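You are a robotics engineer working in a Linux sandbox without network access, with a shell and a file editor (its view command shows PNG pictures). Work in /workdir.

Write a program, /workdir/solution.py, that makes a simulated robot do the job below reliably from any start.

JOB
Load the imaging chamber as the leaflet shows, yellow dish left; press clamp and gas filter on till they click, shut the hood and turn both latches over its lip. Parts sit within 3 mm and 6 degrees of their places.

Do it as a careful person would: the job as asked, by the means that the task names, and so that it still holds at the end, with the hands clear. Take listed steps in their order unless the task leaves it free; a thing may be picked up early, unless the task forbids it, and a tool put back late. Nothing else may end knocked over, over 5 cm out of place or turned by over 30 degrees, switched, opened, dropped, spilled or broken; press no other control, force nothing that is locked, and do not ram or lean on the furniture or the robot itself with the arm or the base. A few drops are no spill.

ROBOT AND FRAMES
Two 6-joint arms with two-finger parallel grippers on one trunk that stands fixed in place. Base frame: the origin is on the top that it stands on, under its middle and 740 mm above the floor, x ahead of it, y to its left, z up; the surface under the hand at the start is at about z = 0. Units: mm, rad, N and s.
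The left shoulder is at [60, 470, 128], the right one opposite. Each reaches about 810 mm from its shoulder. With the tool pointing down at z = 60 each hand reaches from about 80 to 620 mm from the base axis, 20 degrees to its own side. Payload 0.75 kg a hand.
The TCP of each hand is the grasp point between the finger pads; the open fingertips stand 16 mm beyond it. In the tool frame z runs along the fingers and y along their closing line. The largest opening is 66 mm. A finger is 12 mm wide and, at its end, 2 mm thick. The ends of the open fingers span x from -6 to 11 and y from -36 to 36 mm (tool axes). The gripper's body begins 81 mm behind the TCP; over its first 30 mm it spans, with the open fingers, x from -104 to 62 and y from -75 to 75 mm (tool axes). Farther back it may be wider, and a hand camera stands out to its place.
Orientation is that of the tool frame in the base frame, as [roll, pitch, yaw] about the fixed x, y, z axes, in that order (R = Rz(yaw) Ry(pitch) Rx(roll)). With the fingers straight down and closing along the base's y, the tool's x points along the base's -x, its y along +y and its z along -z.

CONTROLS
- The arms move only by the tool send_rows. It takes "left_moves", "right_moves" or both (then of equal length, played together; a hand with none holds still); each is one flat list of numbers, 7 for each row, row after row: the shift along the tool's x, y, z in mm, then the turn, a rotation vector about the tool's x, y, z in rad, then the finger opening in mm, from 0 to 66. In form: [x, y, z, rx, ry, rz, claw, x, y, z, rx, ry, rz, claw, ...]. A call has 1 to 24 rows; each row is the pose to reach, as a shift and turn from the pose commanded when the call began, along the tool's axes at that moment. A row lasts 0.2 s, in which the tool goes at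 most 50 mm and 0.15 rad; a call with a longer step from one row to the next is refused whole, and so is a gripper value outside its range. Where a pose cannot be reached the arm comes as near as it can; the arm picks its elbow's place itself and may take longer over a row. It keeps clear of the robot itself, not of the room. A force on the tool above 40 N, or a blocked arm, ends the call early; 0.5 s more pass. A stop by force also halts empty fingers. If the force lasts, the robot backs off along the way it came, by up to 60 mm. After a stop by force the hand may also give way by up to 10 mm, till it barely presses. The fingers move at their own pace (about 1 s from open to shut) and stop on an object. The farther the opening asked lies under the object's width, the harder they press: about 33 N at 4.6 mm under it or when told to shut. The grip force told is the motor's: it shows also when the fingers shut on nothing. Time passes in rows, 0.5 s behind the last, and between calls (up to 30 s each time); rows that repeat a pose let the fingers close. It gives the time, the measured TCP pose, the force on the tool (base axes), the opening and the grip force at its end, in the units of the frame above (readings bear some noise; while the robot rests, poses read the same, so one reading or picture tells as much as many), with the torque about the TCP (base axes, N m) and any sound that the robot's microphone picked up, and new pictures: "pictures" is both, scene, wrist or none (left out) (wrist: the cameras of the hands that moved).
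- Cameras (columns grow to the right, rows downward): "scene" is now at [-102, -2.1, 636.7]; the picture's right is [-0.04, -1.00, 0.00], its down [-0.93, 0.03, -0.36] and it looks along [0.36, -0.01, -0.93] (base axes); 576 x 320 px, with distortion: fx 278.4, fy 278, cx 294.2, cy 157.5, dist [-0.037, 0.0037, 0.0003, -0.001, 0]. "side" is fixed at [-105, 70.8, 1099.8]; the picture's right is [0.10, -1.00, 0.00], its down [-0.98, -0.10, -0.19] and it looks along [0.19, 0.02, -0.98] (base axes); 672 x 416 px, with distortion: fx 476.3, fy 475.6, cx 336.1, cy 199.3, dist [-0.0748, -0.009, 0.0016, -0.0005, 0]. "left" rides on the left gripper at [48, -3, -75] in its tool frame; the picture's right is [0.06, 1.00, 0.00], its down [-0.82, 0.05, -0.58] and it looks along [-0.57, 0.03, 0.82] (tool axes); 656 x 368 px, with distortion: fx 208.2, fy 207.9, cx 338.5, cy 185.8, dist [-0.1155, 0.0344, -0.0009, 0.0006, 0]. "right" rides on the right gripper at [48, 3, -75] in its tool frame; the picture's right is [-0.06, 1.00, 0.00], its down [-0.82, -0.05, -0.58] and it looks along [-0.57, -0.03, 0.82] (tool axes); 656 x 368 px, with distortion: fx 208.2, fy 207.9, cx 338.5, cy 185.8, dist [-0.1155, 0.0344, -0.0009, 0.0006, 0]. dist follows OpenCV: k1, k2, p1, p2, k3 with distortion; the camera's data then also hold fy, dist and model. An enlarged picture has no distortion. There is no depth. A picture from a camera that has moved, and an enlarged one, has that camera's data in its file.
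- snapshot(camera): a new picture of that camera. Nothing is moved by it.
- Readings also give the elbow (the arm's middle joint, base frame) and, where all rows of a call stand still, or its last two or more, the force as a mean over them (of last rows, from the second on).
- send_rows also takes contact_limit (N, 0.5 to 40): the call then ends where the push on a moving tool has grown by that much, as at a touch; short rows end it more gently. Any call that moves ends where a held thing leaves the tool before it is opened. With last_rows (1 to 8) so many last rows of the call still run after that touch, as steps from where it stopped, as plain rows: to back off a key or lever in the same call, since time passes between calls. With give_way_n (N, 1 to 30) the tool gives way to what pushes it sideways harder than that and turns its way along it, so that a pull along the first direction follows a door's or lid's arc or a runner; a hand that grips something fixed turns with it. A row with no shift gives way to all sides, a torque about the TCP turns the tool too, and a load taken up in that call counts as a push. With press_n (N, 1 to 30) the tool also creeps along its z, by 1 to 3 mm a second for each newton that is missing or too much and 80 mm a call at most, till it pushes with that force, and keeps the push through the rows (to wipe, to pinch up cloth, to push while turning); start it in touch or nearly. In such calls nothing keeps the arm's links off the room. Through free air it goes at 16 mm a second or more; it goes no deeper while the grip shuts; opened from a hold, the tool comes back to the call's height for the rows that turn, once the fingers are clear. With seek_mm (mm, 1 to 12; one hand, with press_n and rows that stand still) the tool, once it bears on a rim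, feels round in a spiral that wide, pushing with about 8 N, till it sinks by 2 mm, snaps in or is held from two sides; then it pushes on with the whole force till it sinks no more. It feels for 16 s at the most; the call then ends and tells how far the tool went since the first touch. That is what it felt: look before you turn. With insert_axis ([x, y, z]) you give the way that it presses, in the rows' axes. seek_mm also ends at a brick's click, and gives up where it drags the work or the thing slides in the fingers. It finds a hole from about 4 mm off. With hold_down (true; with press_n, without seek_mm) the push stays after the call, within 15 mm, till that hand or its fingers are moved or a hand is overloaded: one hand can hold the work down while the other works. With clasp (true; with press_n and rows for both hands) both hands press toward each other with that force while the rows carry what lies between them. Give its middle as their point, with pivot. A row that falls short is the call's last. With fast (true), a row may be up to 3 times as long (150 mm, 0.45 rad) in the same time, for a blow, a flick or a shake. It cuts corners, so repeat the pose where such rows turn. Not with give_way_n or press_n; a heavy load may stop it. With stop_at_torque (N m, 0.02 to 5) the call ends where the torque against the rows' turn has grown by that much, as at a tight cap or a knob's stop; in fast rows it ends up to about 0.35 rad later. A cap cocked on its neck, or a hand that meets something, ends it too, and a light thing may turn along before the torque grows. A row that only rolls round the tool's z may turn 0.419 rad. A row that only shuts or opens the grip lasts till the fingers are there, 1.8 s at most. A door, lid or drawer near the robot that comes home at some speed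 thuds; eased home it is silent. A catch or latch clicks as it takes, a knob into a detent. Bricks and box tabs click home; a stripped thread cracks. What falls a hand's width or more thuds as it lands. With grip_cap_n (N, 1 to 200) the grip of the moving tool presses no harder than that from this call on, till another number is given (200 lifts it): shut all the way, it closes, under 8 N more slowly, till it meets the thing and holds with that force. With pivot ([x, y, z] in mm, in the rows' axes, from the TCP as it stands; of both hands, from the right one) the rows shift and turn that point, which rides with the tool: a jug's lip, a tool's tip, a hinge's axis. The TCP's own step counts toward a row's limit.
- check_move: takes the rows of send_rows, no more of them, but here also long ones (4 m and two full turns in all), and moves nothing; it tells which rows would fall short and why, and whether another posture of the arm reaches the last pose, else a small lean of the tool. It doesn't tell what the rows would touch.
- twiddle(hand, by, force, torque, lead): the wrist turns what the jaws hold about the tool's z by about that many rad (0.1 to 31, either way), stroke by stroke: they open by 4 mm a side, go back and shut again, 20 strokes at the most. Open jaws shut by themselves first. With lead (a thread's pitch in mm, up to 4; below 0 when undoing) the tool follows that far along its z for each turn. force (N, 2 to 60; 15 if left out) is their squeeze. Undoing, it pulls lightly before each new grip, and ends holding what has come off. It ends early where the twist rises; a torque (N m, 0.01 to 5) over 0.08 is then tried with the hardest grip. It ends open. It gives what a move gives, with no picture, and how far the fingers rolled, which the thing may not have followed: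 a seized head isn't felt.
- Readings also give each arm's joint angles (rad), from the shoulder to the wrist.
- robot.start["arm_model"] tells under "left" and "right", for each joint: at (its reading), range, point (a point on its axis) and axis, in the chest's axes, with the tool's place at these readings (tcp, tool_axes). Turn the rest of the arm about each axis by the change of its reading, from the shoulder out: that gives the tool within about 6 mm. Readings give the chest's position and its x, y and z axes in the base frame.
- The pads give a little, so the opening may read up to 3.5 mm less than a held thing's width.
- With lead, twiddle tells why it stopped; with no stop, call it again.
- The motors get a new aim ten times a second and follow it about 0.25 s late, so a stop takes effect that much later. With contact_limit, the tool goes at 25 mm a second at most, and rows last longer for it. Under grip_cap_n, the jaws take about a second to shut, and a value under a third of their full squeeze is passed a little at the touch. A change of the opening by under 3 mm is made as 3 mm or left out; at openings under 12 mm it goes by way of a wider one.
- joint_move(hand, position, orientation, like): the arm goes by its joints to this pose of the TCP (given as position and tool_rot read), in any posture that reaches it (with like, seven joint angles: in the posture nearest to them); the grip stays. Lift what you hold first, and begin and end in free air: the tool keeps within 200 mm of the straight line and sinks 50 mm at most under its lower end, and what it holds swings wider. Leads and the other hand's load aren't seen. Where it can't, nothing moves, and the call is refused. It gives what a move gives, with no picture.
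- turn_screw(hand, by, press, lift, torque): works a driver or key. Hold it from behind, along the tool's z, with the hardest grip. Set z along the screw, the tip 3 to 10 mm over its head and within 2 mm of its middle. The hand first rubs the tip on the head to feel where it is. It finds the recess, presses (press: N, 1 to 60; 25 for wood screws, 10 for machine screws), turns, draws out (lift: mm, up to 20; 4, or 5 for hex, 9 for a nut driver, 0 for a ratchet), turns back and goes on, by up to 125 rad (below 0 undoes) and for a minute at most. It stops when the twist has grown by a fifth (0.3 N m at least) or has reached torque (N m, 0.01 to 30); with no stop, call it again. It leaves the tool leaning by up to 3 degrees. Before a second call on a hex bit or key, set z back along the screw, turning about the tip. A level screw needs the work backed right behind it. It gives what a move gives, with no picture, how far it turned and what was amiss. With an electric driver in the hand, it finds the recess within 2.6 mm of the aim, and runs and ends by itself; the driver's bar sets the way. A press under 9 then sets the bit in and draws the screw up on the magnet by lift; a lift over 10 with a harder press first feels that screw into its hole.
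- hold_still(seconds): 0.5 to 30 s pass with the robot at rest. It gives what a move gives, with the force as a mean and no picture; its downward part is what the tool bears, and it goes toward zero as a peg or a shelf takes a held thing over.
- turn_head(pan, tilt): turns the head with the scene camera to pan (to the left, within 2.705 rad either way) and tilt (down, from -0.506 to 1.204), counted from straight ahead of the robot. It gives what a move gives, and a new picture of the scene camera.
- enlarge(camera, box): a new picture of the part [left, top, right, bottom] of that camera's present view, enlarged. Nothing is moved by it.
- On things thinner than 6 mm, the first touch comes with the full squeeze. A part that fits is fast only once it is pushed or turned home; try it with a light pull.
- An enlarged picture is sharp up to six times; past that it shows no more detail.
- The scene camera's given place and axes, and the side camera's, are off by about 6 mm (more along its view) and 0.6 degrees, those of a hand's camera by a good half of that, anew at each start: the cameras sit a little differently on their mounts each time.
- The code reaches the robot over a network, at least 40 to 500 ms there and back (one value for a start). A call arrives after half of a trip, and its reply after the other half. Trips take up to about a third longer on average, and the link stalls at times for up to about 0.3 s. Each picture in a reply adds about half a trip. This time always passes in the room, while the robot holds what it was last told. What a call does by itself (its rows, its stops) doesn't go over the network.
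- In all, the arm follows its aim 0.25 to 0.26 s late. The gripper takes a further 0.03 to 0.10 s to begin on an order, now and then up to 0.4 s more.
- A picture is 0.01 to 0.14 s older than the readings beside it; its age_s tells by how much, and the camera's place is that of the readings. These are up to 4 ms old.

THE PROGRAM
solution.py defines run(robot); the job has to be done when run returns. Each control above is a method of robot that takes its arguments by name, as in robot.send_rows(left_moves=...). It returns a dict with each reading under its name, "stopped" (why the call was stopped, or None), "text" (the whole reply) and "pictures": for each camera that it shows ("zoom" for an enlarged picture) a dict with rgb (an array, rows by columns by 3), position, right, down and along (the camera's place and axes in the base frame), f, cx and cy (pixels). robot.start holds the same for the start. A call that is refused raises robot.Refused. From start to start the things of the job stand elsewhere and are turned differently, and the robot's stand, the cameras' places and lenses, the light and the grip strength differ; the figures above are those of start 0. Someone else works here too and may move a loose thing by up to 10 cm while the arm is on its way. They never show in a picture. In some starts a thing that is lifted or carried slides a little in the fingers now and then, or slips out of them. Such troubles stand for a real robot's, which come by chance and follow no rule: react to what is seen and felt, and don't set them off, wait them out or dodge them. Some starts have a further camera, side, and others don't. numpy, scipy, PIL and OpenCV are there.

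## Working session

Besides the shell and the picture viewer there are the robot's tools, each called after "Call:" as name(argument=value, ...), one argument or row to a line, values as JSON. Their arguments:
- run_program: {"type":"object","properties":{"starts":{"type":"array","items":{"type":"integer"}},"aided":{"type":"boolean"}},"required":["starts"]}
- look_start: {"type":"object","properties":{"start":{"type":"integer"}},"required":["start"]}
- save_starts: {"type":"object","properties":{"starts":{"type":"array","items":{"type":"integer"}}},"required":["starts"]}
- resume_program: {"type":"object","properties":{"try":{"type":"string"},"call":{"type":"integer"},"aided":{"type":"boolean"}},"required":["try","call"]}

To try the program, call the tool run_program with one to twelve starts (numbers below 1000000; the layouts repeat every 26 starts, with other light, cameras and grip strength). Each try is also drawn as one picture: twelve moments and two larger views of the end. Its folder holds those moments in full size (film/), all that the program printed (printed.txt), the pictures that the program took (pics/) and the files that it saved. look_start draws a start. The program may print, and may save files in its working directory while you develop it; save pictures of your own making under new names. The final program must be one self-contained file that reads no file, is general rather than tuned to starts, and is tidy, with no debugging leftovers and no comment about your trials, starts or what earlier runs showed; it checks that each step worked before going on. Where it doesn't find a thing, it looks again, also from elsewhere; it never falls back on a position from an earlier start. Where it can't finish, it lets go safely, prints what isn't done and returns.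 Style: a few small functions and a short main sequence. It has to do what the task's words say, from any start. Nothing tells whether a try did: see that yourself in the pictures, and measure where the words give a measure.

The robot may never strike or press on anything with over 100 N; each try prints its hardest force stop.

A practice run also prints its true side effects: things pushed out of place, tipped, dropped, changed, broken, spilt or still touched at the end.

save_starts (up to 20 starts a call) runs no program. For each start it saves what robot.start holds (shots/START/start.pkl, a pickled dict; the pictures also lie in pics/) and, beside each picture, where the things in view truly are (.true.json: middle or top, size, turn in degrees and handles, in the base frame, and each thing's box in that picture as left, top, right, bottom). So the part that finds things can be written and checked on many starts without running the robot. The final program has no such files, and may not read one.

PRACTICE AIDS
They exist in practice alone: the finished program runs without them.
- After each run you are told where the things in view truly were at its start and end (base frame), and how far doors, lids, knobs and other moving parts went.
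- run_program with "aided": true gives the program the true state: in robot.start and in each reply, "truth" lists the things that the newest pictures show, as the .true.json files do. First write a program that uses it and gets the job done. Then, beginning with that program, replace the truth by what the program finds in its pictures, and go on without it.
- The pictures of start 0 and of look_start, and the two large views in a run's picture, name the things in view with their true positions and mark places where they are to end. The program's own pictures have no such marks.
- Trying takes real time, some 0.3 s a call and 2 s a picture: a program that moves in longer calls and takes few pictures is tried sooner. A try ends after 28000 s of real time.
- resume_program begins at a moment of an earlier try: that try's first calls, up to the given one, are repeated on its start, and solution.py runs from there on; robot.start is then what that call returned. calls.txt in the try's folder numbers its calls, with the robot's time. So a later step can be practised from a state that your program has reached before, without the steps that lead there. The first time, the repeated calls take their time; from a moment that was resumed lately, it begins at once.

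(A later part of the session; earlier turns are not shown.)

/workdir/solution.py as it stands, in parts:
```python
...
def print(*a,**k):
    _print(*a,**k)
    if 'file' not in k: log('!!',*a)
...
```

```bash
cd /workdir/dev; cat s5_hand.py
```

```text
# ------------------------------------------------------------------ arms

UPPER_ARM, ELBOW_BEND, FOREARM, WRIST = 305.9, 0.197, 300.0, 200.0
FRICTION = np.array([1.2, 11, 7, 1, 3, 1.5]) / 1000         # how far each joint trails its command
PARK = (250, 470, 260)
DETOURS = sorted(product((0, -70, 70, -130, 130), (0, 130, -130, 220, -220)), key=np.linalg.norm)


class Arm:
    """The kinematics of one arm."""

    def __init__(self, side):
        self.side, self.sign = side, 1 if side == "left" else -1
        self.shoulder = np.array([60, 470 * self.sign, 128])
        self.yaw = -self.sign * PI / 2                    # with this yaw its camera looks toward the chamber
        self.home = shift(PARK[0], PARK[1] * self.sign, PARK[2]) @ spin(z=self.yaw) @ DOWN

    def forward(self, q):
        upper, fore = q[1] + ELBOW_BEND, q[1] + q[2]
        return (shift(*self.shoulder) @ spin(z=q[0]) @ spin(y=upper) @ shift(z=UPPER_ARM) @ spin(y=fore - upper)
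                @ shift(z=FOREARM) @ spin(z=q[3]) @ spin(y=q[4]) @ spin(z=q[5]) @ shift(z=WRIST))

    def wrist(self, pose):
        return apply(pose, (0, 0, -WRIST)) - self.shoulder

    def inverse(self, pose):
        x, y, z = self.wrist(pose)
        span, pan, pitch = np.linalg.norm((x, y, z)), np.arctan2(y, x), np.arctan2(np.hypot(x, y), z)
        upper, fore = (pitch + side * np.arccos(np.clip((a * a + span * span - b * b) / (2 * a * span), -1, 1))
                       for side, a, b in ((-1, UPPER_ARM, FOREARM), (1, FOREARM, UPPER_ARM)))
        rest = inv(spin(z=pan) @ spin(y=fore)) @ pose
        return np.array([pan, upper - ELBOW_BEND, fore - upper + ELBOW_BEND, np.arctan2(rest[1, 2], rest[0, 2]),
                         np.arccos(rest[2, 2]), np.arctan2(rest[2, 1], -rest[2, 0])])

    def slack(self, pose):
        """About how many mm the pose is inside of what the arm reaches well."""
        q = self.inverse(pose)
        return min(598 - np.linalg.norm(self.wrist(pose)), 100 * min(q[4] - 0.4, 2.1 - q[4], 2.9 - abs(q[5])))


class Hand(Arm):
    """An arm that learns its own errors from pictures and moves to true poses."""

    def __init__(self, cell, side):
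        super().__init__(side)
        self.cell, self.robot, self.reply = cell, cell.robot, cell.robot.start
        self.error = np.zeros(9)                          # of the six joint readings and of the shoulder's place
        self.doubt = np.diag(np.square([.03] * 6 + [8] * 3))
        self.lead, self.sag = np.zeros(6), np.zeros(6)    # what the joints' commands get added
        self.aim, self.opening = self.read_pose(), 66
        self.mount = self.told_mount = inv(self.aim) @ View(self.reply["pictures"][side]).pose
        self.looked_from = self.inverse(self.aim)
        self.clicked = False
        self.load, self.hold = None, None                 # the part in the fingers and its pose in the tool frame
        self.taken = None                                 # the tool's pose, the hold and the errors at the pick

    def reading(self, name):
        return self.reply[f"{self.side}_{name}"]

    def read_pose(self):
        pose = shift(*self.reading("position"))
        pose[:3, :3] = Rotation.from_euler("xyz", self.reading("tool_rot")).as_matrix()
        return pose

    def pose(self, change=0.0):
        error = self.error + change
        return shift(*error[6:]) @ self.forward(self.inverse(self.read_pose()) + error[:6])

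    def joints_for(self, pose):
        """What the joints read when the tool truly has this pose."""
        return self.inverse(shift(*-self.error[6:]) @ pose) - self.error[:6]

    def rows(self, aims, opening):
        steps = [twist_to(np.eye(4), inv(self.aim) @ aim) for aim in aims]
        return {f"{self.side}_moves": [float(number) for step in steps for number in (*step, opening)]}

    def reaches(self, poses, opening, spare):
        """Whether the robot's own guard lets the hand come to these poses, with some mm to spare."""
        to_body = min(-poses[0][:2, 3], self.shoulder[:2] - poses[0][:2, 3], key=np.linalg.norm)
        inward = shift(*spare * to_body / np.linalg.norm(to_body), -spare / 2)
        aims = [self.forward(self.joints_for(inward @ pose) + self.sag) for pose in (shift(z=60) @ poses[0], *poses)]
        return "short" not in self.robot.check_move(**self.rows(aims, opening))["text"]

    def send(self, aims, **options):
        for first in range(0, len(aims), 24):
            self.reply = self.robot.send_rows(**self.rows(aims[first:first + 24], self.opening), **options)
            self.aim = aims[first:first + 24][-1]
            self.clicked |= any(sound in self.reply.get("heard", "") for sound in ("click", "snap"))
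            if self.reply["stopped"] or "out of reach" in self.reply["text"]:
                self.aim, self.lead, self.sag = self.read_pose(), np.zeros(6), np.zeros(6)
                raise Trouble(f"the {self.side} hand was stopped: {self.reply['stopped'] or 'out of reach'}")

    def follow(self, poses, **options):
        """Moves through true poses, leading each joint by its friction."""
        aims, last = [self.aim], self.inverse(self.read_pose())
        for pose in poses:
            joints = self.joints_for(pose)
            moves = np.abs(joints - last) > 0.0005 + FRICTION / 5
            self.lead = np.where(moves, FRICTION * np.sign(joints - last), self.lead)
            last = np.where(moves, joints, last)
            aims += between(aims[-1], self.forward(joints + self.lead + self.sag), 35)
        self.send(aims[1:] + aims[-1:], **options)

    def go(self, *goals, step=20.0):
        starts = (self.pose(), *goals)
        self.follow([pose for start, goal in zip(starts, goals) for pose in between(start, goal, step)])

    def settle(self, goal, within=0.7):
        """Comes down on goal in free air, again and again, learning how the joints sag."""
        for _ in range(5):
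            run_up = shift(z=5) @ goal
            self.follow(between(self.pose(), run_up, 6) + between(run_up, goal, 1.3))
            if self.reading("wrist_force")[2] > 15:
                raise Trouble(f"something is in the way of the {self.side} hand")
            miss = twist_to(self.pose(), goal)
            self.sag = (self.sag + 0.5 * (self.joints_for(goal) - self.inverse(self.read_pose()))).clip(-.03, .03)
            if np.linalg.norm(miss[:2]) < within and np.linalg.norm(miss[2:] * (.5, 40, 40, 70)) < 2 * within:
                return

    def push(self, height, force):
        """Goes straight down, step by step, to this height, this force or a click."""
        for _ in range(30):
            if self.pose()[2, 3] < height or self.reading("wrist_force")[2] > force or self.clicked:
                break
            self.send([shift(z=-1.5) @ self.aim])

    def jaws(self, opening, force=200):
        self.opening = float(opening)
        self.send([self.aim], grip_cap_n=force)
        return self.reading("opening")

    # -------------------------------------------------------------- looking

    def aim_view(self, view, but=None):
        """Gives the view its camera's true pose and all that stands in its way."""
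        view.pose = self.pose() @ self.mount
        view.blockers = moved(fingers(FINGER_BULK, self.reading("opening"), spacing=20), self.pose())
        if self.load:
            self.load.pose = self.pose() @ self.hold
        view.blockers += MAST + [solid for thing in self.cell.known(but) if not thing.fixed for solid in thing.body()]

    def snapshot(self):
        self.send([self.aim], pictures="wrist")
        return View(self.reply["pictures"][self.side])

    def find_fingers(self):
        """Measures how the camera sits on the gripper."""
        for opening in (40, 25, 55):
            shapes = fingers(FINGER, self.jaws(opening), DARK)
            view = self.snapshot()
            view.pose = self.told_mount
            pose, quality, _ = fit(view, shapes, np.eye(4), doubt(3, 3, .006, .006), tries=6)
            if quality > 0.3:
                self.mount = inv(pose) @ self.told_mount
                return
        raise Trouble(f"the {self.side} camera does not show its fingers")

    def look(self, at=None):
        """Takes a picture, learns the arm's errors from where it shows the chamber, and returns it."""
        view, chamber, joints = self.snapshot(), self.cell.chamber.pose, self.inverse(self.read_pose())
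        drift = 0.001 + 0.006 * min(1, np.linalg.norm(joints - self.looked_from))
        self.doubt, self.looked_from = self.doubt + np.diag(np.square([drift] * 6 + [100 * drift] * 3)), joints
        self.aim_view(view)
        tool = self.pose()
        slope = np.array([twist_to(tool, self.pose(1e-4 * change)) * 1e4 for change in np.eye(9)]).T
        seeming = slope + np.r_[np.cross(slope[3:].T, (chamber - tool)[:3, 3]).T, np.zeros((3, 9))]
        marks = self.cell.landmarks(at)
        found, quality, information = fit(view, marks, chamber, seeming @ self.doubt @ seeming.T)
        if quality > 0.4:
            gain = self.doubt @ slope.T @ inv(slope @ self.doubt @ slope.T)
            for _ in range(3):
                self.error = self.error + gain @ twist_to(self.pose(), chamber @ inv(found) @ tool)
            self.doubt = inv(inv(self.doubt) + seeming.T @ information @ seeming / 4)
        self.aim_view(view, at)
        view.blockers += moved(marks, chamber)
        return view

    def measure(self, thing, covariance):
        """Looks at a thing near where it is thought to be, and returns its pose."""
        view = self.look(thing)
        pose, quality, _ = fit(view, thing.solids, thing.pose, covariance)
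        if quality < 0.6:
            other, better, _ = fit(view, thing.solids, thing.pose, 9 * covariance, tries=8)
            if better > quality + 0.15:
                pose, quality = other, better
        if quality < 0.35:
            thing.pose = thing.pose if thing.fixed else None
            raise Trouble(f"the {thing.name} is not where it was")
        return pose

    # -------------------------------------------------------------- finding a way

    def gaps(self, pose, others, opening):
        """How far the hand at this pose, with its load, stays from each of the other solids."""
        own = hand_solids(round(opening)) + (moved(self.load.solids, self.hold) if self.load else [])
        own = [solid for solid in own if not solid.flat]
        points = apply(pose, np.vstack([solid.points for solid in own]))
        gaps = np.array([other.distance(points) for other in others if not other.flat])
        for n, other in enumerate(other for other in others if not other.flat):
            if gaps[n] < 40:
                local = apply(inv(pose), other.points)
                gaps[n] = min(gaps[n], *(solid.distance(local) for solid in own))
        return gaps

    def travel(self, goal, margin=15):
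        """Goes to goal, or as little over it as leaves room, on a low and short way."""
        start, others, ways = self.pose(), self.cell.bodies(self.load) + CLUTTER, []
        overhead = [self.gaps(shift(z=300) @ pose, others, self.opening) for pose in (start, goal)]
        margins = (np.min(overhead, axis=0) - 3).clip(max=margin)   # less beside what no lift gets away from

        def lift(pose):
            return next((z for z in range(0, 260, 15) if self.slack(shift(z=z) @ pose) > 0
                         and (self.gaps(shift(z=z) @ pose, others, self.opening) > margins).all()), np.inf)

        for aside in DETOURS:
            middle = shift(*aside) @ nudge(start, twist_to(start, goal) / 2)
            line = [start, *between(start, middle, 20), *between(middle, goal, 20)]
            lifts = np.array([0, *map(lift, line[1:])], float)
            ways.append((len(line) + lifts[1:-1].max() / 5, line, lifts))
            if lifts[1:-1].max() <= 75:
                break
        cost, line, lifts = min(ways, key=lambda way: way[0])
        if not np.isfinite(cost + lifts[-1]):
            raise Trouble(f"the {self.side} hand finds no way")
        lifts[:-1] = np.max([lifts[:-1], lifts[1:], np.r_[0, lifts[:-2]]], axis=0)
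        self.go(*(shift(z=z) @ pose for z, pose in zip(lifts, line)), step=30)

    def parked(self):
        return np.linalg.norm(twist_to(self.read_pose(), self.home)) < 20

    def park(self):
        """Goes to the parking place, and stands there with a command that is known exactly."""
        start = self.pose()
        if self.parked():
            return
        if self.cell.cameras:
            self.travel(self.home)
        else:                                             # nothing is known yet: back, and high over all
            self.go(shift(PARK[0] - start[0, 3], 0, max(0, PARK[2] - start[2, 3])) @ start, self.home, step=30)
        angles = Rotation.from_matrix(self.home[:3, :3]).as_euler("xyz").tolist()
        self.reply = self.robot.joint_move(hand=self.side, position=self.home[:3, 3].tolist(), orientation=angles)
        self.aim = self.home
```

```bash
cd /workdir/dev; cat s6_steps.py
```

```text
# ------------------------------------------------------------------ the steps of the job

# Where to aim beside a place, in turn: away from the shoulder and sideways. A pressing hand drifts outward.
AIMS = ((-1.2, 0), (-2, .4), (0, -.4), (-1.2, 1.2), (-1.2, -1.2), (1, .4), (-2.7, -.4))


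def tool_at(tips, yaw, lean=0.0):
    """The tool's pose with its fingertips at a pose's origin, leaning about its closing line."""
    return tips @ shift(z=5 * abs(np.sin(lean))) @ spin(z=yaw) @ DOWN @ spin(y=lean) @ inv(TIPS)


def strain(hand, pose, others, opening):
    """How cramped, far or awkward it is for the hand to come down to this pose; infinite if it cannot."""
    slack = min(hand.slack(shift(z=z) @ pose) for z in (0, 50))
    awkward = 8 * wrap(yaw_of(pose @ DOWN) - hand.yaw, 2 * PI) ** 2 + 150 * (1 + pose[2, 2])
    if slack < -15 or awkward > 70:
        return np.inf
    gaps = np.min([hand.gaps(shift(z=z) @ pose, others, opening) for z in (0, 25, 50)], axis=0)
    cramped = np.square((12 - gaps).clip(min=0)).sum() + 500 * (gaps.min() < 1)
    return awkward + cramped + np.square(min(0, slack - 15)) if gaps.min() > -3 else np.inf


def cheapest(plans, opening, what):
    """Of plans (cost, hand, ways, choice), the hand and choice of the best whose ways are in reach."""
    trials = [(plan[0] + extra, spare, *plan[1:]) for plan in plans if plan[0] < np.inf
              for spare, extra in ((12, 0), (6, 30), (0, 150))]
    for _, spare, hand, ways, choice in sorted(trials, key=lambda trial: trial[0])[:150]:
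        if all(hand.reaches(way, opening, spare) for way in ways):
            return hand, choice
    raise Trouble(f"no hand reaches {what}")


def grips(part):
    """The ways to take a part: how far along it, the turn about it, the lean, and the sideways roll of the hand."""
    leans = np.radians((0, -9, -18, 9))
    if part.solids is TROUGH:
        return product((0, -25, 25, -45, 45), (0, PI), leans, np.radians((0, -10, 10, -20, 20)))
    return product([0], np.radians(range(0, 360, 15)), leans, [0])


def lowering_pose(part):
    """The part's pose as it is let go. The trough leans forward, to keep the gripper off the hood."""
    return part.place() @ shift(z=2) @ spin(x=np.radians(-11)) if part.solids is TROUGH else part.place()


def plan_grip(cell, part):
    """The hand, its pose on the lying part, its pose on the lifted part, and the pose at which the part is let go."""
    others, plans = cell.bodies(part), []

    @cache
    def strain_at_seat(hand, along, turn, lean):
        grip = tool_at(shift(along, 0, part.tips), turn, lean)
        return strain(hand, lowering_pose(part) @ grip, others, part.width + 6)

    for hand, (along, turn, lean, roll) in product(cell.hands, grips(part)):
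        grip, hold = (tool_at(shift(along, 0, part.tips) @ spin(x=angle), turn, lean) for angle in (roll, 0))
        cost = abs(along) / 2 + 150 * abs(roll) + strain(hand, part.pose @ grip, others, part.width + 16)
        cost += 40 * sum(len(between(failed, part.pose @ grip, 20)) == 1 for failed in part.tried)
        for way in np.radians(range(0, 360, 180 if part.period else 15)) if cost < np.inf else []:
            goal = lowering_pose(part) @ spin(z=way)
            seating = strain_at_seat(hand, along * np.cos(way), round((turn + way) % (2 * PI), 4), lean)
            plans.append((cost + seating, hand, ([part.pose @ grip], [goal @ hold]), (grip, hold, goal)))
    return cheapest(plans, part.width + 16, f"the {part.name} and its place")


def pick(hand, part, grip, hold):
    """Comes down on the part, measuring it on the way, and lifts it."""
    planned = part.pose
    part.tried += (planned @ grip,)
    hand.jaws(min(66, part.width + 16))
    hand.look()
    hand.travel(shift(z=55) @ part.pose @ grip)
    for height, across in ((28, 8), (3, 2), (0, 2)):
        pose = hand.measure(part, doubt(across, across / 2, .01, across / 100))
        part.pose = level(pose, pose[2, 3])
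        if offset(part, part.pose, planned)[0] > 20:
            raise Trouble(f"the {part.name} has been moved")
        if height:
            hand.settle(shift(z=height) @ part.pose @ grip, within=1)
    hand.go(part.pose @ grip, step=3)
    if abs(hand.jaws(0) - part.width + 1) > 3.5:
        raise Trouble(f"the {part.name} is not in the fingers")
    hand.load, hand.hold = part, inv(hand.pose()) @ part.pose @ grip @ inv(hold)
    hand.taken = hand.pose(), hand.hold, hand.error
    hand.go(shift(z=25) @ hand.pose(), step=6)
    watch(hand, doubt(2, 2, .04, .04))


def watch(hand, covariance=doubt(1.5, 1.5, .02, .02)):
    """Measures the held part anew, and returns its pose."""
    pose = hand.measure(hand.load, covariance)
    hand.hold = inv(hand.pose()) @ pose
    slide = inv(hand.taken[1]) @ hand.hold
    if np.linalg.norm(slide[:3, 3]) > 9 or slide[2, 2] < np.cos(0.25):
        raise Trouble(f"the {hand.load.name} has slid or turned in the fingers")
    return pose


def offset(part, pose, goal):
    """How far the part's outline is beside and above where it would be at goal."""
    corners = part.solids[0].corners * (1, 1, 0) if part.period else np.zeros((1, 3))
    away = apply(pose, corners) - apply(goal, corners)
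    return np.hypot(*away[:, :2].T).max(), away[:, 2].max()


def line_up(hand, goal):
    """Holds the part exactly at goal."""
    for _ in range(4):
        hand.settle(goal @ inv(hand.hold))
        beside, above = offset(hand.load, watch(hand), goal)
        if beside < 1 and abs(above) < 3:
            return


def lower(hand, part, goal):
    """Lowers the part to goal and tells whether it got home. Only one that is nearly home is pressed hard."""
    tool = goal @ inv(hand.hold)
    hand.clicked = False
    hand.go(shift(z=part.entry / 2) @ tool, step=1.3)
    hand.push(tool[2, 3] - 0.3, 14)
    if part.clicks and hand.pose()[2, 3] < tool[2, 3] + 4:
        with suppress(Trouble):
            hand.push(tool[2, 3] - 5, 35)
    hand.go(hand.pose())
    return hand.clicked if part.clicks else offset(part, watch(hand), goal)[1] < 1.5


def aims_at(hand, goal):
    outward = spin(z=hand.inverse(hand.pose())[0])
    return [shift(*apply(outward, (out, aside, 0))) @ goal for out, aside in AIMS]


def set_down(hand, part, goal):
    """Carries the part over its place and lowers it, aiming a little differently each time it catches."""
    hand.travel(shift(z=part.entry + 20) @ goal @ inv(hand.hold))
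    watch(hand, doubt(3, 3, .05, .05))
    hand.settle(shift(z=part.entry + 15) @ goal @ inv(hand.hold), within=1.5)
    for aim in aims_at(hand, goal):
        watch(hand)
        line_up(hand, shift(z=part.entry + 4) @ aim)
        if lower(hand, part, aim):
            return
        hand.go(shift(z=part.entry + 10) @ goal @ inv(hand.hold), step=3)
    raise Trouble(f"the {part.name} does not go into its place")


def let_go(hand, width):
    hand.load, hand.clicked = None, False
    hand.jaws(min(66, width + 9))
    hand.go(hand.pose() @ shift(z=-25), step=5)


def load(cell, part):
    """Puts a part in its place, and makes sure by its click or by a picture that it sits there."""
    if part.fixed:
        return
    cell.survey()
    hand, (grip, hold, goal) = plan_grip(cell, part)
    pick(hand, part, grip, hold)
    set_down(hand, part, goal)
    part.pose, part.fixed = part.place(), part.clicks
    let_go(hand, part.width)
    if not part.fixed:
        part.pose = hand.measure(part, doubt(2, 2, .03, .02))
        beside, above = offset(part, part.pose, part.place())
        if beside > 3 or above > 2:
            raise Trouble(f"the {part.name} does not sit in its place")
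        part.pose, part.fixed = level(part.pose, part.place()[2, 3]), True


def hood_angle(cell, view, guesses):
    """Measures how far the hood stands open."""
    hinge, covariance = cell.hood_at(0), doubt(.5, .5, .003, .003)
    covariance[3:, 3:] += np.outer(hinge[:3, 1], hinge[:3, 1]) * 0.08 ** 2
    pose, quality, _ = max((fit(view, HOOD, cell.hood_at(angle), covariance) for angle in guesses),
                           key=lambda result: result[1])
    if quality < 0.35:
        raise Trouble("the hood is not found")
    turned = inv(hinge) @ pose
    angle = np.arctan2(turned[0, 2], turned[0, 0])
    angle = HOOD_OPEN if angle > HOOD_OPEN - 0.07 else max(0, angle)
    cell.hood.pose = cell.hood_at(angle)
    return angle


def shut_hood(cell):
    """Holds the handle so lightly that it swivels in the fingers, and eases the hood home."""
    def grip(angle, lean):
        handle = shift(*apply(cell.hood_at(angle), HANDLE))
        return handle @ tool_at(shift(), yaw_of(cell.chamber.pose), lean * angle / HOOD_OPEN) @ shift(z=6)

    view = cell.close_up("scene", cell.picture("scene"), [box(both(130), both(90), (0, 170))], cell.chamber.pose)
    view.blockers = MAST
    start, others, plans = hood_angle(cell, view, np.linspace(HOOD_OPEN, 0, 10)), cell.bodies(cell.hood), []
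    for hand, lean in product(cell.hands, np.radians((0, -8, -16))):
        way = [grip(angle, lean) for angle in (start, 0)]
        plans.append((sum(strain(hand, pose, others, 40) for pose in way), hand, [[pose] for pose in way], lean))
    hand, lean = cheapest(plans, 40, "the hood")
    hand.jaws(50)
    hand.travel(shift(z=45) @ grip(start, lean))
    for height in (15, 0):
        hand.look()
        hand.settle(shift(z=height) @ grip(start, lean), within=1)
    if abs(hand.jaws(0, force=10) - 29) > 4:
        raise Trouble("the hood's handle is not in the fingers")
    hand.follow([grip(angle, lean) for angle in np.radians(np.r_[102:15:-3, 15:7:-1, 7:-1.2:-.25]) if angle < start])
    hand.push(grip(0, lean)[2, 3] - 5, 8)
    cell.hood.pose = cell.hood_at(0)
    let_go(hand, 30)
    hand.go(shift(z=40) @ hand.pose())
    if hood_angle(cell, hand.look(cell.hood), [0]) > 0.02:
        raise Trouble("the hood is not shut")


def turn_latch(cell, latch, by):
    """Turns a latch about its axis. The hand leans away from the hood, or grips higher and leans away from the mast."""
    start, others, plans = shift(*latch.pose[:3, 3]) @ spin(z=yaw_of(cell.chamber.pose)), cell.bodies(latch), []

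    def grip(share, yaw, lean):
        return start @ shift(z=42 - 20 * lean) @ spin(y=-lean) @ tool_at(shift(), yaw + share * by)

    def share_turned():
        turn = yaw_of(inv(start) @ hand.measure(latch, doubt(.5, .5, .005, .3)))
        latch.pose = start @ spin(z=turn)
        return wrap(turn / by - 0.5, 2) + 0.5

    for hand, *choice in product(cell.hands, both(PI / 2), np.radians((-6, -3, 0, 3, 6))):
        way = [grip(share, *choice) for share in (0, .4, 1)]
        cost = sum(strain(hand, pose, others, opening) for pose, opening in zip(way, (14, 7, 14)))
        plans.append((cost, hand, [way], choice))
    hand, choice = cheapest(plans, 16, f"the {latch.name}")
    hand.jaws(40)
    hand.travel(shift(z=45) @ grip(0, *choice))
    share = share_turned()
    hand.jaws(16)
    for height in (22, 12):
        hand.look()
        hand.settle(shift(z=height) @ grip(share, *choice))
    hand.go(grip(share, *choice), step=3)
    if abs(hand.jaws(0) - 6) > 3:
        raise Trouble(f"the {latch.name} is not in the fingers")
    hand.follow([grip(share, *choice) for share in np.linspace(share, 1.02, 20)])
    latch.pose = start @ spin(z=by)
    let_go(hand, 6)
    if share_turned() < 0.95:
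        raise Trouble(f"the {latch.name} is not turned home")


def put_back(hand, part):
    """Stands the part down where it was picked up, with the arm as it was then."""
    with suppress(Trouble):
        hand.go(shift(z=20) @ hand.pose())
    tool, first_hold, hand.error = hand.taken
    corners = np.vstack([solid.corners for solid in part.solids])
    was, now = (apply(tool @ hold, corners) for hold in (first_hold, hand.hold))
    tool = shift(*(was - now).mean(0)[:2], was[:, 2].min() - now[:, 2].min()) @ tool
    hand.travel(shift(z=45) @ tool)
    for aim in aims_at(hand, tool):
        with suppress(Trouble):
            hand.settle(shift(z=part.entry + 4) @ aim)
            hand.push(tool[2, 3] - 3, 12)
        if hand.pose()[2, 3] < tool[2, 3] + 3:
            break
    hand.go(hand.pose())


def clear_hands(cell):
    """Puts back a part that is still held, lets go and parks."""
    for hand in cell.hands:
        if hand.load:
            if hand.jaws(0) > 4:
                put_back(hand, hand.load)
            hand.load.pose = None
        if not hand.parked():
            with suppress(Trouble):
                let_go(hand, hand.reading("opening"))
            hand.park()


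def attempt(cell, step, *details):
    """Tries a step a few times, each time with the hands clear at first, and tells whether it worked."""
    for _ in range(8):
        try:
            clear_hands(cell)
            step(cell, *details)
            return True
        except (Trouble, cell.robot.Refused) as trouble:
            print(trouble)
    return False


def run(robot):
    cell = Cell(robot)
    steps = [("find the chamber", Cell.set_up),
             *((f"load the {part.name}", load, part) for part in cell.parts),
             ("shut the hood", shut_hood),
             *((f"turn the {latch.name}", turn_latch, latch, by) for latch, by in zip(cell.latches, both(PI / 2)))]
    while steps and attempt(cell, *steps[0][1:]):
        steps.pop(0)
    if not attempt(cell, clear_hands):
        steps.append(("clear the hands", clear_hands))
    print("Not done: " + ", ".join(name for name, *_ in steps) if steps else "The chamber is loaded, shut and latched.")
```

```bash
cd /workdir/dev; mkdir -p old/v38; cp s[1-8]_*.py old/v38/; cat s[1-8]_*.py > ../solution.py; cd ..; python3 -m pyflakes solution.py 2>&1 | head; python3 - <<'E'
import ast,re,collections
src=open('/workdir/solution.py').read()
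t=ast.parse(src)
print(max(len(l) for l in src.splitlines()), len(src.splitlines()))
words=collections.Counter(re.findall(r'[A-Za-z_]\w*',src))
names=set()
for n in ast.walk(t):
    if isinstance(n,(ast.FunctionDef,ast.ClassDef)): names.add(n.name)
    if isinstance(n,ast.Name): names.add(n.id)
    if isinstance(n,ast.Attribute) and isinstance(n.ctx,ast.Store): names.add(n.attr)
    if isinstance(n,ast.alias): names.add(n.asname or n.name)
print([n for n in names if words[n]<2])
print([l for l in src.splitlines() if 'print' in l or 'truth' in l or 'open(' in l])
E
cat dev/stats.py | head -40; ls runs | tail -5
```

```text
python3.13: No module named pyflakes
120 1121
['Exception', 'next', 'str', 'map']
['            print(trouble)', '    print("Not done: " + ", ".join(name for name, *_ in steps) if steps else "The chamber is loaded, shut and latched.")']
import sys,re,glob,collections
for d in sys.argv[1:]:
    L=open(d+'/log.txt').read().split('\n'); q={}; step=''; notes=[]; F=0; cnt=collections.Counter(); fin=[]
    for i,l in enumerate(L):
        m=re.match(r'\s+fit (\d+) (\w+) q=([\d.]+) n=(\d+)',l)
        if m and int(m[4])>=12 and (m[2] not in q or float(m[3])<q[m[2]][0]): q[m[2]]=(float(m[3]),m[1])
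        if l.startswith('>> load') or l.startswith('>> shut') or l.startswith('>> turn'): step=l[3:].replace('load ','').replace('cover of the ','c.')
        if l.startswith('>> lower'): cnt[step]+=1
        if 'wiggled' in l: notes.append('wiggle@'+step)
        if l.startswith('!!'): notes.append(l[:70]+'@'+step)
        if 'thud' in l: notes.append('THUD@'+step)
        m=re.search(r'F \[\s*([-\d.]+)\s+([-\d.]+)\s+([-\d.]+)',l)
        if m:
            f=sum(float(x)**2 for x in m.groups())**.5
            if f>F: F,Fs=f,step
        if l.startswith('   offset') and any('let_go' in x for x in L[i-9:i]): fin.append('%s/%s'%tuple('%.1f'%float(x) for x in l.split()[1:3]))
    print(d.split('/')[-1],'Fmax %.0f@%s'%(F,Fs),' '.join('%s %.2f#%s'%(k[:4],*v) for k,v in q.items()))
    print('    seated',' '.join(fin),'| relower',{k:v for k,v in cnt.items() if v>1},'|',notes)
043_start111
043_start87
043_start88
043_start89
043_start90
```

Call:
run_program(
  starts=[13,14,15,16,17],
  aided=false,
)

```text
start 13: the program ran to its end; ended at 914 s after 557 calls; force stops 0; side effects: none; picture: runs/044_start13/film.png
truly, at the start (base frame, mm): wick trough middle [284.0, 242.0, 10.0], turned -89.0 degrees; dish carrier middle [154.0, 323.0, 17.0], turned -86.0 degrees; imaging dish middle [81.0, -207.0, 7.0], turned -61.0 degrees; dish cover middle [195.0, -159.0, 5.0], turned -91.0 degrees; imaging dish middle [18.0, -85.0, 7.0], turned -122.0 degrees; dish cover middle [221.0, -250.0, 5.0], turned -102.0 degrees; dish clamp middle [33.0, 290.0, 8.0], turned -67.0 degrees; gas filter middle [263.0, -112.0, 24.0], turned -101.0 degrees; chamber hood middle [266.0, 70.0, 85.0], turned to 105.0 degrees (shut 0.0, open 105.0); filter peg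 middle [263.0, -112.0, 7.0], turned -101.0 degrees; right hood latch middle [87.0, 14.0, 38.0], turned to 0.0 degrees (shut 90.0, open 0.0); left hood latch middle [87.0, 126.0, 38.0], turned to 0.0 degrees (shut 90.0, open 0.0); leaflet middle [420.0, 308.0, 133.0], turned -93.0 degrees
truly, at the end (base frame, mm): wick trough middle [198.0, 70.0, 26.0], turned -90.0 degrees; dish carrier middle [146.0, 69.0, 33.0], turned -90.0 degrees; imaging dish middle [146.0, 104.0, 26.0], turned -61.0 degrees; dish cover middle [147.0, 105.0, 31.0], turned -91.0 degrees; imaging dish middle [146.0, 35.0, 26.0], turned -122.0 degrees; dish cover middle [146.0, 35.0, 31.0], turned -102.0 degrees; dish clamp middle [146.0, 69.0, 45.0], turned -90.0 degrees; gas filter middle [165.0, -40.0, 42.0], turned -132.0 degrees; leaflet middle [420.0, 308.0, 133.0], turned -93.0 degrees; filter peg middle [263.0, -113.0, 7.0], turned -101.0 degrees; left hood latch middle [88.0, 125.0, 38.0], turned to 90.0 degrees (shut 90.0, open 0.0)
truly, parts that move: chamber hood turns from 0 (shut) to 105 (open) degrees: 105 at the start, -0 to 105 on the way, -0 at the end; right hood latch turns from 90 (shut) to 0 (open) degrees: 0 at the start, 0 to 90 on the way, 90 at the end; left hood latch turns from 90 (shut) to 0 (open) degrees: 0 at the start, 0 to 90 on the way, 90 at the end
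the carrier has slid or turned in the fingers
the carrier has slid or turned in the fingers
The chamber is loaded, shut and latched.

start 14: the program ran to its end; ended at 763 s after 468 calls; force stops 0; side effects: none; picture: runs/044_start14/film.png
truly, at the start (base frame, mm): wick trough middle [280.0, 255.0, 10.0], turned -92.0 degrees; dish carrier middle [216.0, 292.0, 17.0], turned -87.0 degrees; imaging dish middle [53.0, -230.0, 7.0], turned -73.0 degrees; dish cover middle [131.0, -192.0, 5.0], turned -123.0 degrees; imaging dish middle [61.0, -92.0, 7.0], turned -129.0 degrees; dish cover middle [238.0, -276.0, 5.0], turned -118.0 degrees; dish clamp middle [30.0, 205.0, 8.0], turned -102.0 degrees; gas filter middle [293.0, -178.0, 24.0], turned -72.0 degrees; chamber hood middle [316.0, 20.0, 85.0], turned to 105.0 degrees (shut 0.0, open 105.0); filter peg middle [293.0, -178.0, 7.0], turned -72.0 degrees; right hood latch middle [137.0, -36.0, 38.0], turned to 0.0 degrees (shut 90.0, open 0.0); leaflet middle [440.0, 351.0, 133.0], turned -97.0 degrees; left hood latch middle [137.0, 76.0, 38.0], turned to 0.0 degrees (shut 90.0, open 0.0)
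truly, at the end (base frame, mm): wick trough middle [247.0, 19.0, 26.0], turned -90.0 degrees; dish carrier middle [196.0, 19.0, 33.0], turned -90.0 degrees; imaging dish middle [197.0, 54.0, 26.0], turned -42.0 degrees; dish cover middle [196.0, 53.0, 31.0], turned -124.0 degrees; imaging dish middle [197.0, -14.0, 26.0], turned -160.0 degrees; dish cover middle [197.0, -14.0, 31.0], turned -119.0 degrees; dish clamp middle [196.0, 19.0, 45.0], turned -90.0 degrees; gas filter middle [215.0, -90.0, 42.0], turned -88.0 degrees; leaflet middle [440.0, 351.0, 133.0], turned -97.0 degrees; filter peg middle [293.0, -179.0, 7.0], turned -72.0 degrees
truly, parts that move: chamber hood turns from 0 (shut) to 105 (open) degrees: 105 at the start, -0 to 105 on the way, -0 at the end; right hood latch turns from 90 (shut) to 0 (open) degrees: 0 at the start, 0 to 90 on the way, 90 at the end; left hood latch turns from 90 (shut) to 0 (open) degrees: 0 at the start, 0 to 90 on the way, 90 at the end
The chamber is loaded, shut and latched.

start 15: the program ran to its end; ended at 826 s after 485 calls; force stops 0; side effects: none; picture: runs/044_start15/film.png
truly, at the start (base frame, mm): wick trough middle [281.0, 209.0, 10.0], turned -85.0 degrees; dish carrier middle [194.0, 290.0, 17.0], turned -77.0 degrees; imaging dish middle [108.0, -296.0, 7.0], turned -107.0 degrees; dish cover middle [218.0, -199.0, 5.0], turned -67.0 degrees; imaging dish middle [19.0, -136.0, 7.0], turned -78.0 degrees; dish cover middle [236.0, -270.0, 5.0], turned -81.0 degrees; dish clamp middle [81.0, 223.0, 8.0], turned -122.0 degrees; gas filter middle [305.0, -180.0, 24.0], turned -64.0 degrees; chamber hood middle [316.0, 20.0, 85.0], turned to 105.0 degrees (shut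 0.0, open 105.0); filter peg middle [305.0, -180.0, 7.0], turned -64.0 degrees; left hood latch middle [137.0, 76.0, 38.0], turned to 0.0 degrees (shut 90.0, open 0.0); leaflet middle [449.0, 365.0, 133.0], turned -100.0 degrees; right hood latch middle [137.0, -36.0, 38.0], turned to 0.0 degrees (shut 90.0, open 0.0)
truly, at the end (base frame, mm): wick trough middle [247.0, 20.0, 26.0], turned -90.0 degrees; dish carrier middle [196.0, 20.0, 33.0], turned -90.0 degrees; imaging dish middle [196.0, 54.0, 26.0], turned -106.0 degrees; dish cover middle [195.0, 54.0, 31.0], turned -66.0 degrees; imaging dish middle [196.0, -14.0, 26.0], turned -78.0 degrees; dish cover middle [195.0, -15.0, 31.0], turned -110.0 degrees; dish clamp middle [196.0, 20.0, 45.0], turned -90.0 degrees; gas filter middle [215.0, -90.0, 42.0], turned -92.0 degrees; leaflet middle [449.0, 365.0, 133.0], turned -100.0 degrees; filter peg middle [305.0, -179.0, 7.0], turned -64.0 degrees
truly, parts that move: chamber hood turns from 0 (shut) to 105 (open) degrees: 105 at the start, -0 to 105 on the way, -0 at the end; left hood latch turns from 90 (shut) to 0 (open) degrees: 0 at the start, 0 to 90 on the way, 90 at the end; right hood latch turns from 90 (shut) to 0 (open) degrees: 0 at the start, 0 to 90 on the way, 90 at the end
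the trough is not where it was
The chamber is loaded, shut and latched.

start 16: the program ran to its end; ended at 744 s after 455 calls; force stops 0; side effects: none; picture: runs/044_start16/film.png
truly, at the start (base frame, mm): wick trough middle [286.0, 230.0, 10.0], turned -90.0 degrees; dish carrier middle [203.0, 282.0, 17.0], turned -106.0 degrees; imaging dish middle [121.0, -301.0, 7.0], turned -66.0 degrees; dish cover middle [212.0, -176.0, 5.0], turned -97.0 degrees; imaging dish middle [43.0, -114.0, 7.0], turned -82.0 degrees; dish cover middle [131.0, -226.0, 5.0], turned -100.0 degrees; dish clamp middle [78.0, 226.0, 8.0], turned -80.0 degrees; gas filter middle [280.0, -231.0, 24.0], turned -108.0 degrees; chamber hood middle [316.0, 20.0, 85.0], turned to 105.0 degrees (shut 0.0, open 105.0); filter peg middle [280.0, -231.0, 7.0], turned -108.0 degrees; right hood latch middle [137.0, -36.0, 38.0], turned to 0.0 degrees (shut 90.0, open 0.0); leaflet middle [426.0, 363.0, 133.0], turned -91.0 degrees; left hood latch middle [137.0, 76.0, 38.0], turned to 0.0 degrees (shut 90.0, open 0.0)
truly, at the end (base frame, mm): wick trough middle [247.0, 20.0, 26.0], turned -90.0 degrees; dish carrier middle [196.0, 20.0, 33.0], turned -90.0 degrees; imaging dish middle [196.0, 54.0, 26.0], turned -66.0 degrees; dish cover middle [195.0, -16.0, 31.0], turned -97.0 degrees; imaging dish middle [196.0, -15.0, 26.0], turned -67.0 degrees; dish cover middle [196.0, 53.0, 31.0], turned -100.0 degrees; dish clamp middle [196.0, 20.0, 45.0], turned -90.0 degrees; gas filter middle [215.0, -90.0, 42.0], turned -108.0 degrees; leaflet middle [426.0, 363.0, 133.0], turned -91.0 degrees; filter peg middle [281.0, -231.0, 7.0], turned -108.0 degrees
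truly, parts that move: chamber hood turns from 0 (shut) to 105 (open) degrees: 105 at the start, -0 to 105 on the way, -0 at the end; right hood latch turns from 90 (shut) to 0 (open) degrees: 0 at the start, 0 to 90 on the way, 90 at the end; left hood latch turns from 90 (shut) to 0 (open) degrees: 0 at the start, 0 to 90 on the way, 90 at the end
The chamber is loaded, shut and latched.

start 17: the program ran to its end; ended at 772 s after 489 calls; force stops 0; side effects: none; picture: runs/044_start17/film.png
truly, at the start (base frame, mm): wick trough middle [244.0, 158.0, 10.0], turned -96.0 degrees; dish carrier middle [168.0, 190.0, 17.0], turned -82.0 degrees; imaging dish middle [93.0, -296.0, 7.0], turned -81.0 degrees; dish cover middle [198.0, -209.0, 5.0], turned -84.0 degrees; imaging dish middle [-5.0, -220.0, 7.0], turned -64.0 degrees; dish cover middle [263.0, -344.0, 5.0], turned -105.0 degrees; dish clamp middle [38.0, 124.0, 8.0], turned -117.0 degrees; gas filter middle [369.0, -190.0, 24.0], turned -113.0 degrees; chamber hood middle [266.0, -30.0, 85.0], turned to 105.0 degrees (shut 0.0, open 105.0); left hood latch middle [87.0, 26.0, 38.0], turned to 0.0 degrees (shut 90.0, open 0.0); right hood latch middle [87.0, -86.0, 38.0], turned to 0.0 degrees (shut 90.0, open 0.0); filter peg middle [369.0, -190.0, 7.0], turned -113.0 degrees; leaflet middle [406.0, 308.0, 133.0], turned -96.0 degrees
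truly, at the end (base frame, mm): wick trough middle [198.0, -30.0, 26.0], turned -90.0 degrees; dish carrier middle [147.0, -31.0, 33.0], turned -90.0 degrees; imaging dish middle [147.0, 4.0, 26.0], turned -78.0 degrees; dish cover middle [147.0, 3.0, 31.0], turned -54.0 degrees; imaging dish middle [146.0, -64.0, 26.0], turned -65.0 degrees; dish cover middle [146.0, -64.0, 31.0], turned -109.0 degrees; dish clamp middle [147.0, -31.0, 45.0], turned -91.0 degrees; gas filter middle [165.0, -140.0, 42.0], turned -112.0 degrees; leaflet middle [406.0, 308.0, 133.0], turned -96.0 degrees; filter peg middle [370.0, -190.0, 7.0], turned -113.0 degrees
truly, parts that move: chamber hood turns from 0 (shut) to 105 (open) degrees: 105 at the start, -0 to 105 on the way, -0 at the end; left hood latch turns from 90 (shut) to 0 (open) degrees: 0 at the start, 0 to 90 on the way, 90 at the end; right hood latch turns from 90 (shut) to 0 (open) degrees: 0 at the start, 0 to 90 on the way, 90 at the end
the left hand was stopped: stopped in row 6 (left hand): the held thing left the tool; the commanded pose is now the measured one
The chamber is loaded, shut and latched.
```

View /workdir/runs/044_start17/film.png

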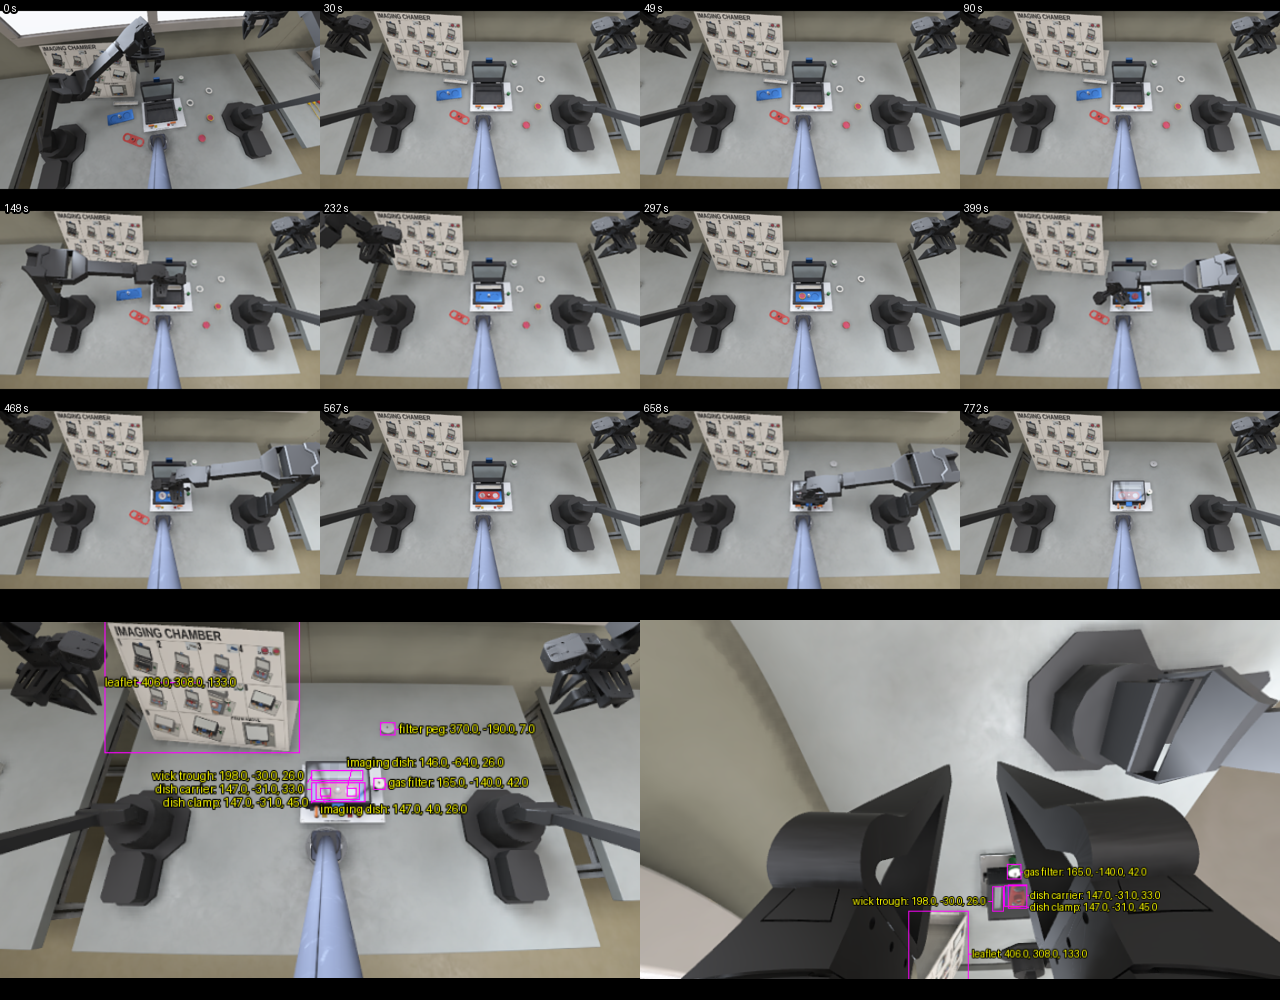

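```bash
cd /workdir; ls runs/044_start17 runs/044_start17/film; grep -n -i "left the tool\|thud" runs/044_start1[3-7]/calls.txt | head; head -5 runs/044_start17/calls.txt; ls *.png dev/*.png 2>/dev/null | head -30
```

```text
runs/044_start17:
calls.txt
film
film.png
pics
printed.txt
solution.py

runs/044_start17/film:
00_0s.png
01_30s.png
02_49s.png
03_90s.png
04_149s.png
05_232s.png
06_297s.png
07_399s.png
08_468s.png
09_567s.png
10_658s.png
11_772s.png
1 0.8 s send_rows
2 2.6 s send_rows
3 7.1 s send_rows
4 8.0 s joint_move
5 8.8 s send_rows
```

```bash
cd /workdir; ls runs/044_start17/pics | grep png | wc -l; ls runs/044_start17/pics | grep png | sed -n 1,200p | tr '\n' ' '; echo; awk '{print $1,$2,$4}' runs/044_start17/calls.txt | sed -n 30,130p | tr '\n' ';'; cat dev/mm.py
```

```text
154
000_left.png 000_right.png 000_scene.png 000_side.png 011_scene.png 012_scene.png 013_zoom.png 014_side.png 015_zoom.png 017_left.png 019_left.png 021_right.png 022_right.png 023_scene.png 024_zoom.png 025_scene.png 026_zoom.png 027_scene.png 028_zoom.png 029_zoom.png 030_scene.png 031_zoom.png 032_zoom.png 033_scene.png 034_zoom.png 035_zoom.png 036_zoom.png 037_scene.png 038_zoom.png 039_zoom.png 040_scene.png 041_zoom.png 042_zoom.png 043_scene.png 044_zoom.png 045_zoom.png 046_scene.png 047_zoom.png 048_zoom.png 049_scene.png 050_zoom.png 051_zoom.png 055_left.png 058_left.png 063_left.png 066_left.png 077_scene.png 078_zoom.png 079_scene.png 080_zoom.png 081_zoom.png 086_left.png 089_left.png 095_left.png 099_left.png 104_left.png 106_left.png 109_left.png 115_left.png 121_left.png 125_left.png 132_scene.png 133_zoom.png 137_left.png 139_left.png 143_left.png 148_left.png 152_left.png 155_left.png 157_left.png 162_left.png 175_left.png 178_left.png 185_scene.png 186_zoom.png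 190_right.png 192_right.png 197_right.png 199_right.png 203_right.png 206_right.png 208_right.png 210_right.png 219_right.png 222_right.png 229_scene.png 230_zoom.png 234_right.png 237_right.png 239_right.png 243_right.png 247_right.png 249_right.png 252_right.png 254_right.png 261_right.png 264_right.png 271_scene.png 272_zoom.png 276_right.png 278_right.png 280_right.png 282_right.png 287_right.png 289_right.png 291_right.png 294_right.png 302_right.png 305_right.png 312_scene.png 313_zoom.png 317_right.png 319_right.png 322_right.png 325_right.png 330_right.png 332_right.png 334_right.png 340_right.png 351_right.png 354_right.png 360_scene.png 361_zoom.png 365_left.png 368_left.png 373_left.png 375_left.png 380_left.png 382_left.png 384_left.png 386_left.png 415_scene.png 416_zoom.png 420_right.png 422_right.png 424_right.png 426_right.png 430_right.png 432_right.png 434_right.png 437_right.png 453_scene.png 454_zoom.png 460_right.png 463_right.png 474_right.png 484_right.png 486_right.png 492_right.png 499_right.png 510_left.png 512_left.png 516_left.png 525_left.png 
30 40.5 snapshot;31 40.7 enlarge;32 42.2 enlarge;33 42.6 enlarge;34 42.9 snapshot;35 43.0 enlarge;36 44.7 enlarge;37 45.0 snapshot;38 45.2 enlarge;39 46.4 enlarge;40 46.8 snapshot;41 47.0 enlarge;42 48.2 enlarge;43 48.5 snapshot;44 48.7 enlarge;45 53.4 enlarge;46 53.8 snapshot;47 54.0 enlarge;48 55.0 enlarge;49 55.9 check_move;50 56.0 check_move;51 56.8 send_rows;52 57.6 send_rows;53 62.5 send_rows;54 63.4 send_rows;55 66.3 send_rows;56 68.4 send_rows;57 70.4 send_rows;58 71.2 send_rows;59 74.1 send_rows;60 74.9 send_rows;61 76.3 send_rows;62 77.5 send_rows;63 79.9 send_rows;64 80.7 send_rows;65 81.7 send_rows;66 83.5 send_rows;67 88.2 send_rows;68 89.1 joint_move;69 89.2 snapshot;70 89.4 enlarge;71 89.6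 snapshot;72 89.8 enlarge;73 94.9 enlarge;74 96.2 check_move;75 96.3 check_move;76 97.5 send_rows;77 98.3 send_rows;78 103.2 send_rows;79 104.1 send_rows;80 106.8 send_rows;81 109.0 send_rows;82 111.0 send_rows;83 113.1 send_rows;84 113.9 send_rows;85 116.7 send_rows;86 118.5 send_rows;87 119.3 send_rows;88 120.7 send_rows;89 121.9 send_rows;90 123.7 send_rows;91 124.5 send_rows;92 128.8 send_rows;93 129.6 send_rows;94 132.3 send_rows;95 133.1 send_rows;96 135.3 send_rows;97 137.3 send_rows;98 139.1 send_rows;99 141.2 send_rows;100 142.0 send_rows;101 144.5 send_rows;102 145.3 send_rows;103 146.2 send_rows;104 147.0 send_rows;105 148.0 send_rows;106 148.8 send_rows;107 150.3 send_rows;108 152.1 send_rows;109 152.9 send_rows;110 154.4 send_rows;111 156.4 send_rows;112 161.9 send_rows;113 163.3 send_rows;114 164.2 joint_move;115 164.3 snapshot;116 164.5 enlarge;117 165.5 check_move;118 165.6 check_move;119 166.6 send_rows;120 167.4 send_rows;121 172.5 send_rows;122 173.3 send_rows;123 176.3 send_rows;124 178.1 send_rows;125 178.9 send_rows;126 181.7 send_rows;127 183.5 send_rows;128 185.4 send_rows;129 186.2 send_rows;130 187.8 send_rows;import sys,cv2,numpy as np
ims=[]
for a in sys.argv[2:]:
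    r,n=a.split(':'); ims.append(cv2.resize(cv2.imread(f'/workdir/runs/{r}/fit_{int(n):03d}.jpg'),(820,460),interpolation=cv2.INTER_AREA))
c=int(sys.argv[1])
while len(ims)%c: ims.append(np.zeros_like(ims[0]))
cv2.imwrite('/workdir/pics/m.png',np.vstack([np.hstack(ims[i:i+c]) for i in range(0,len(ims),c)]))
```

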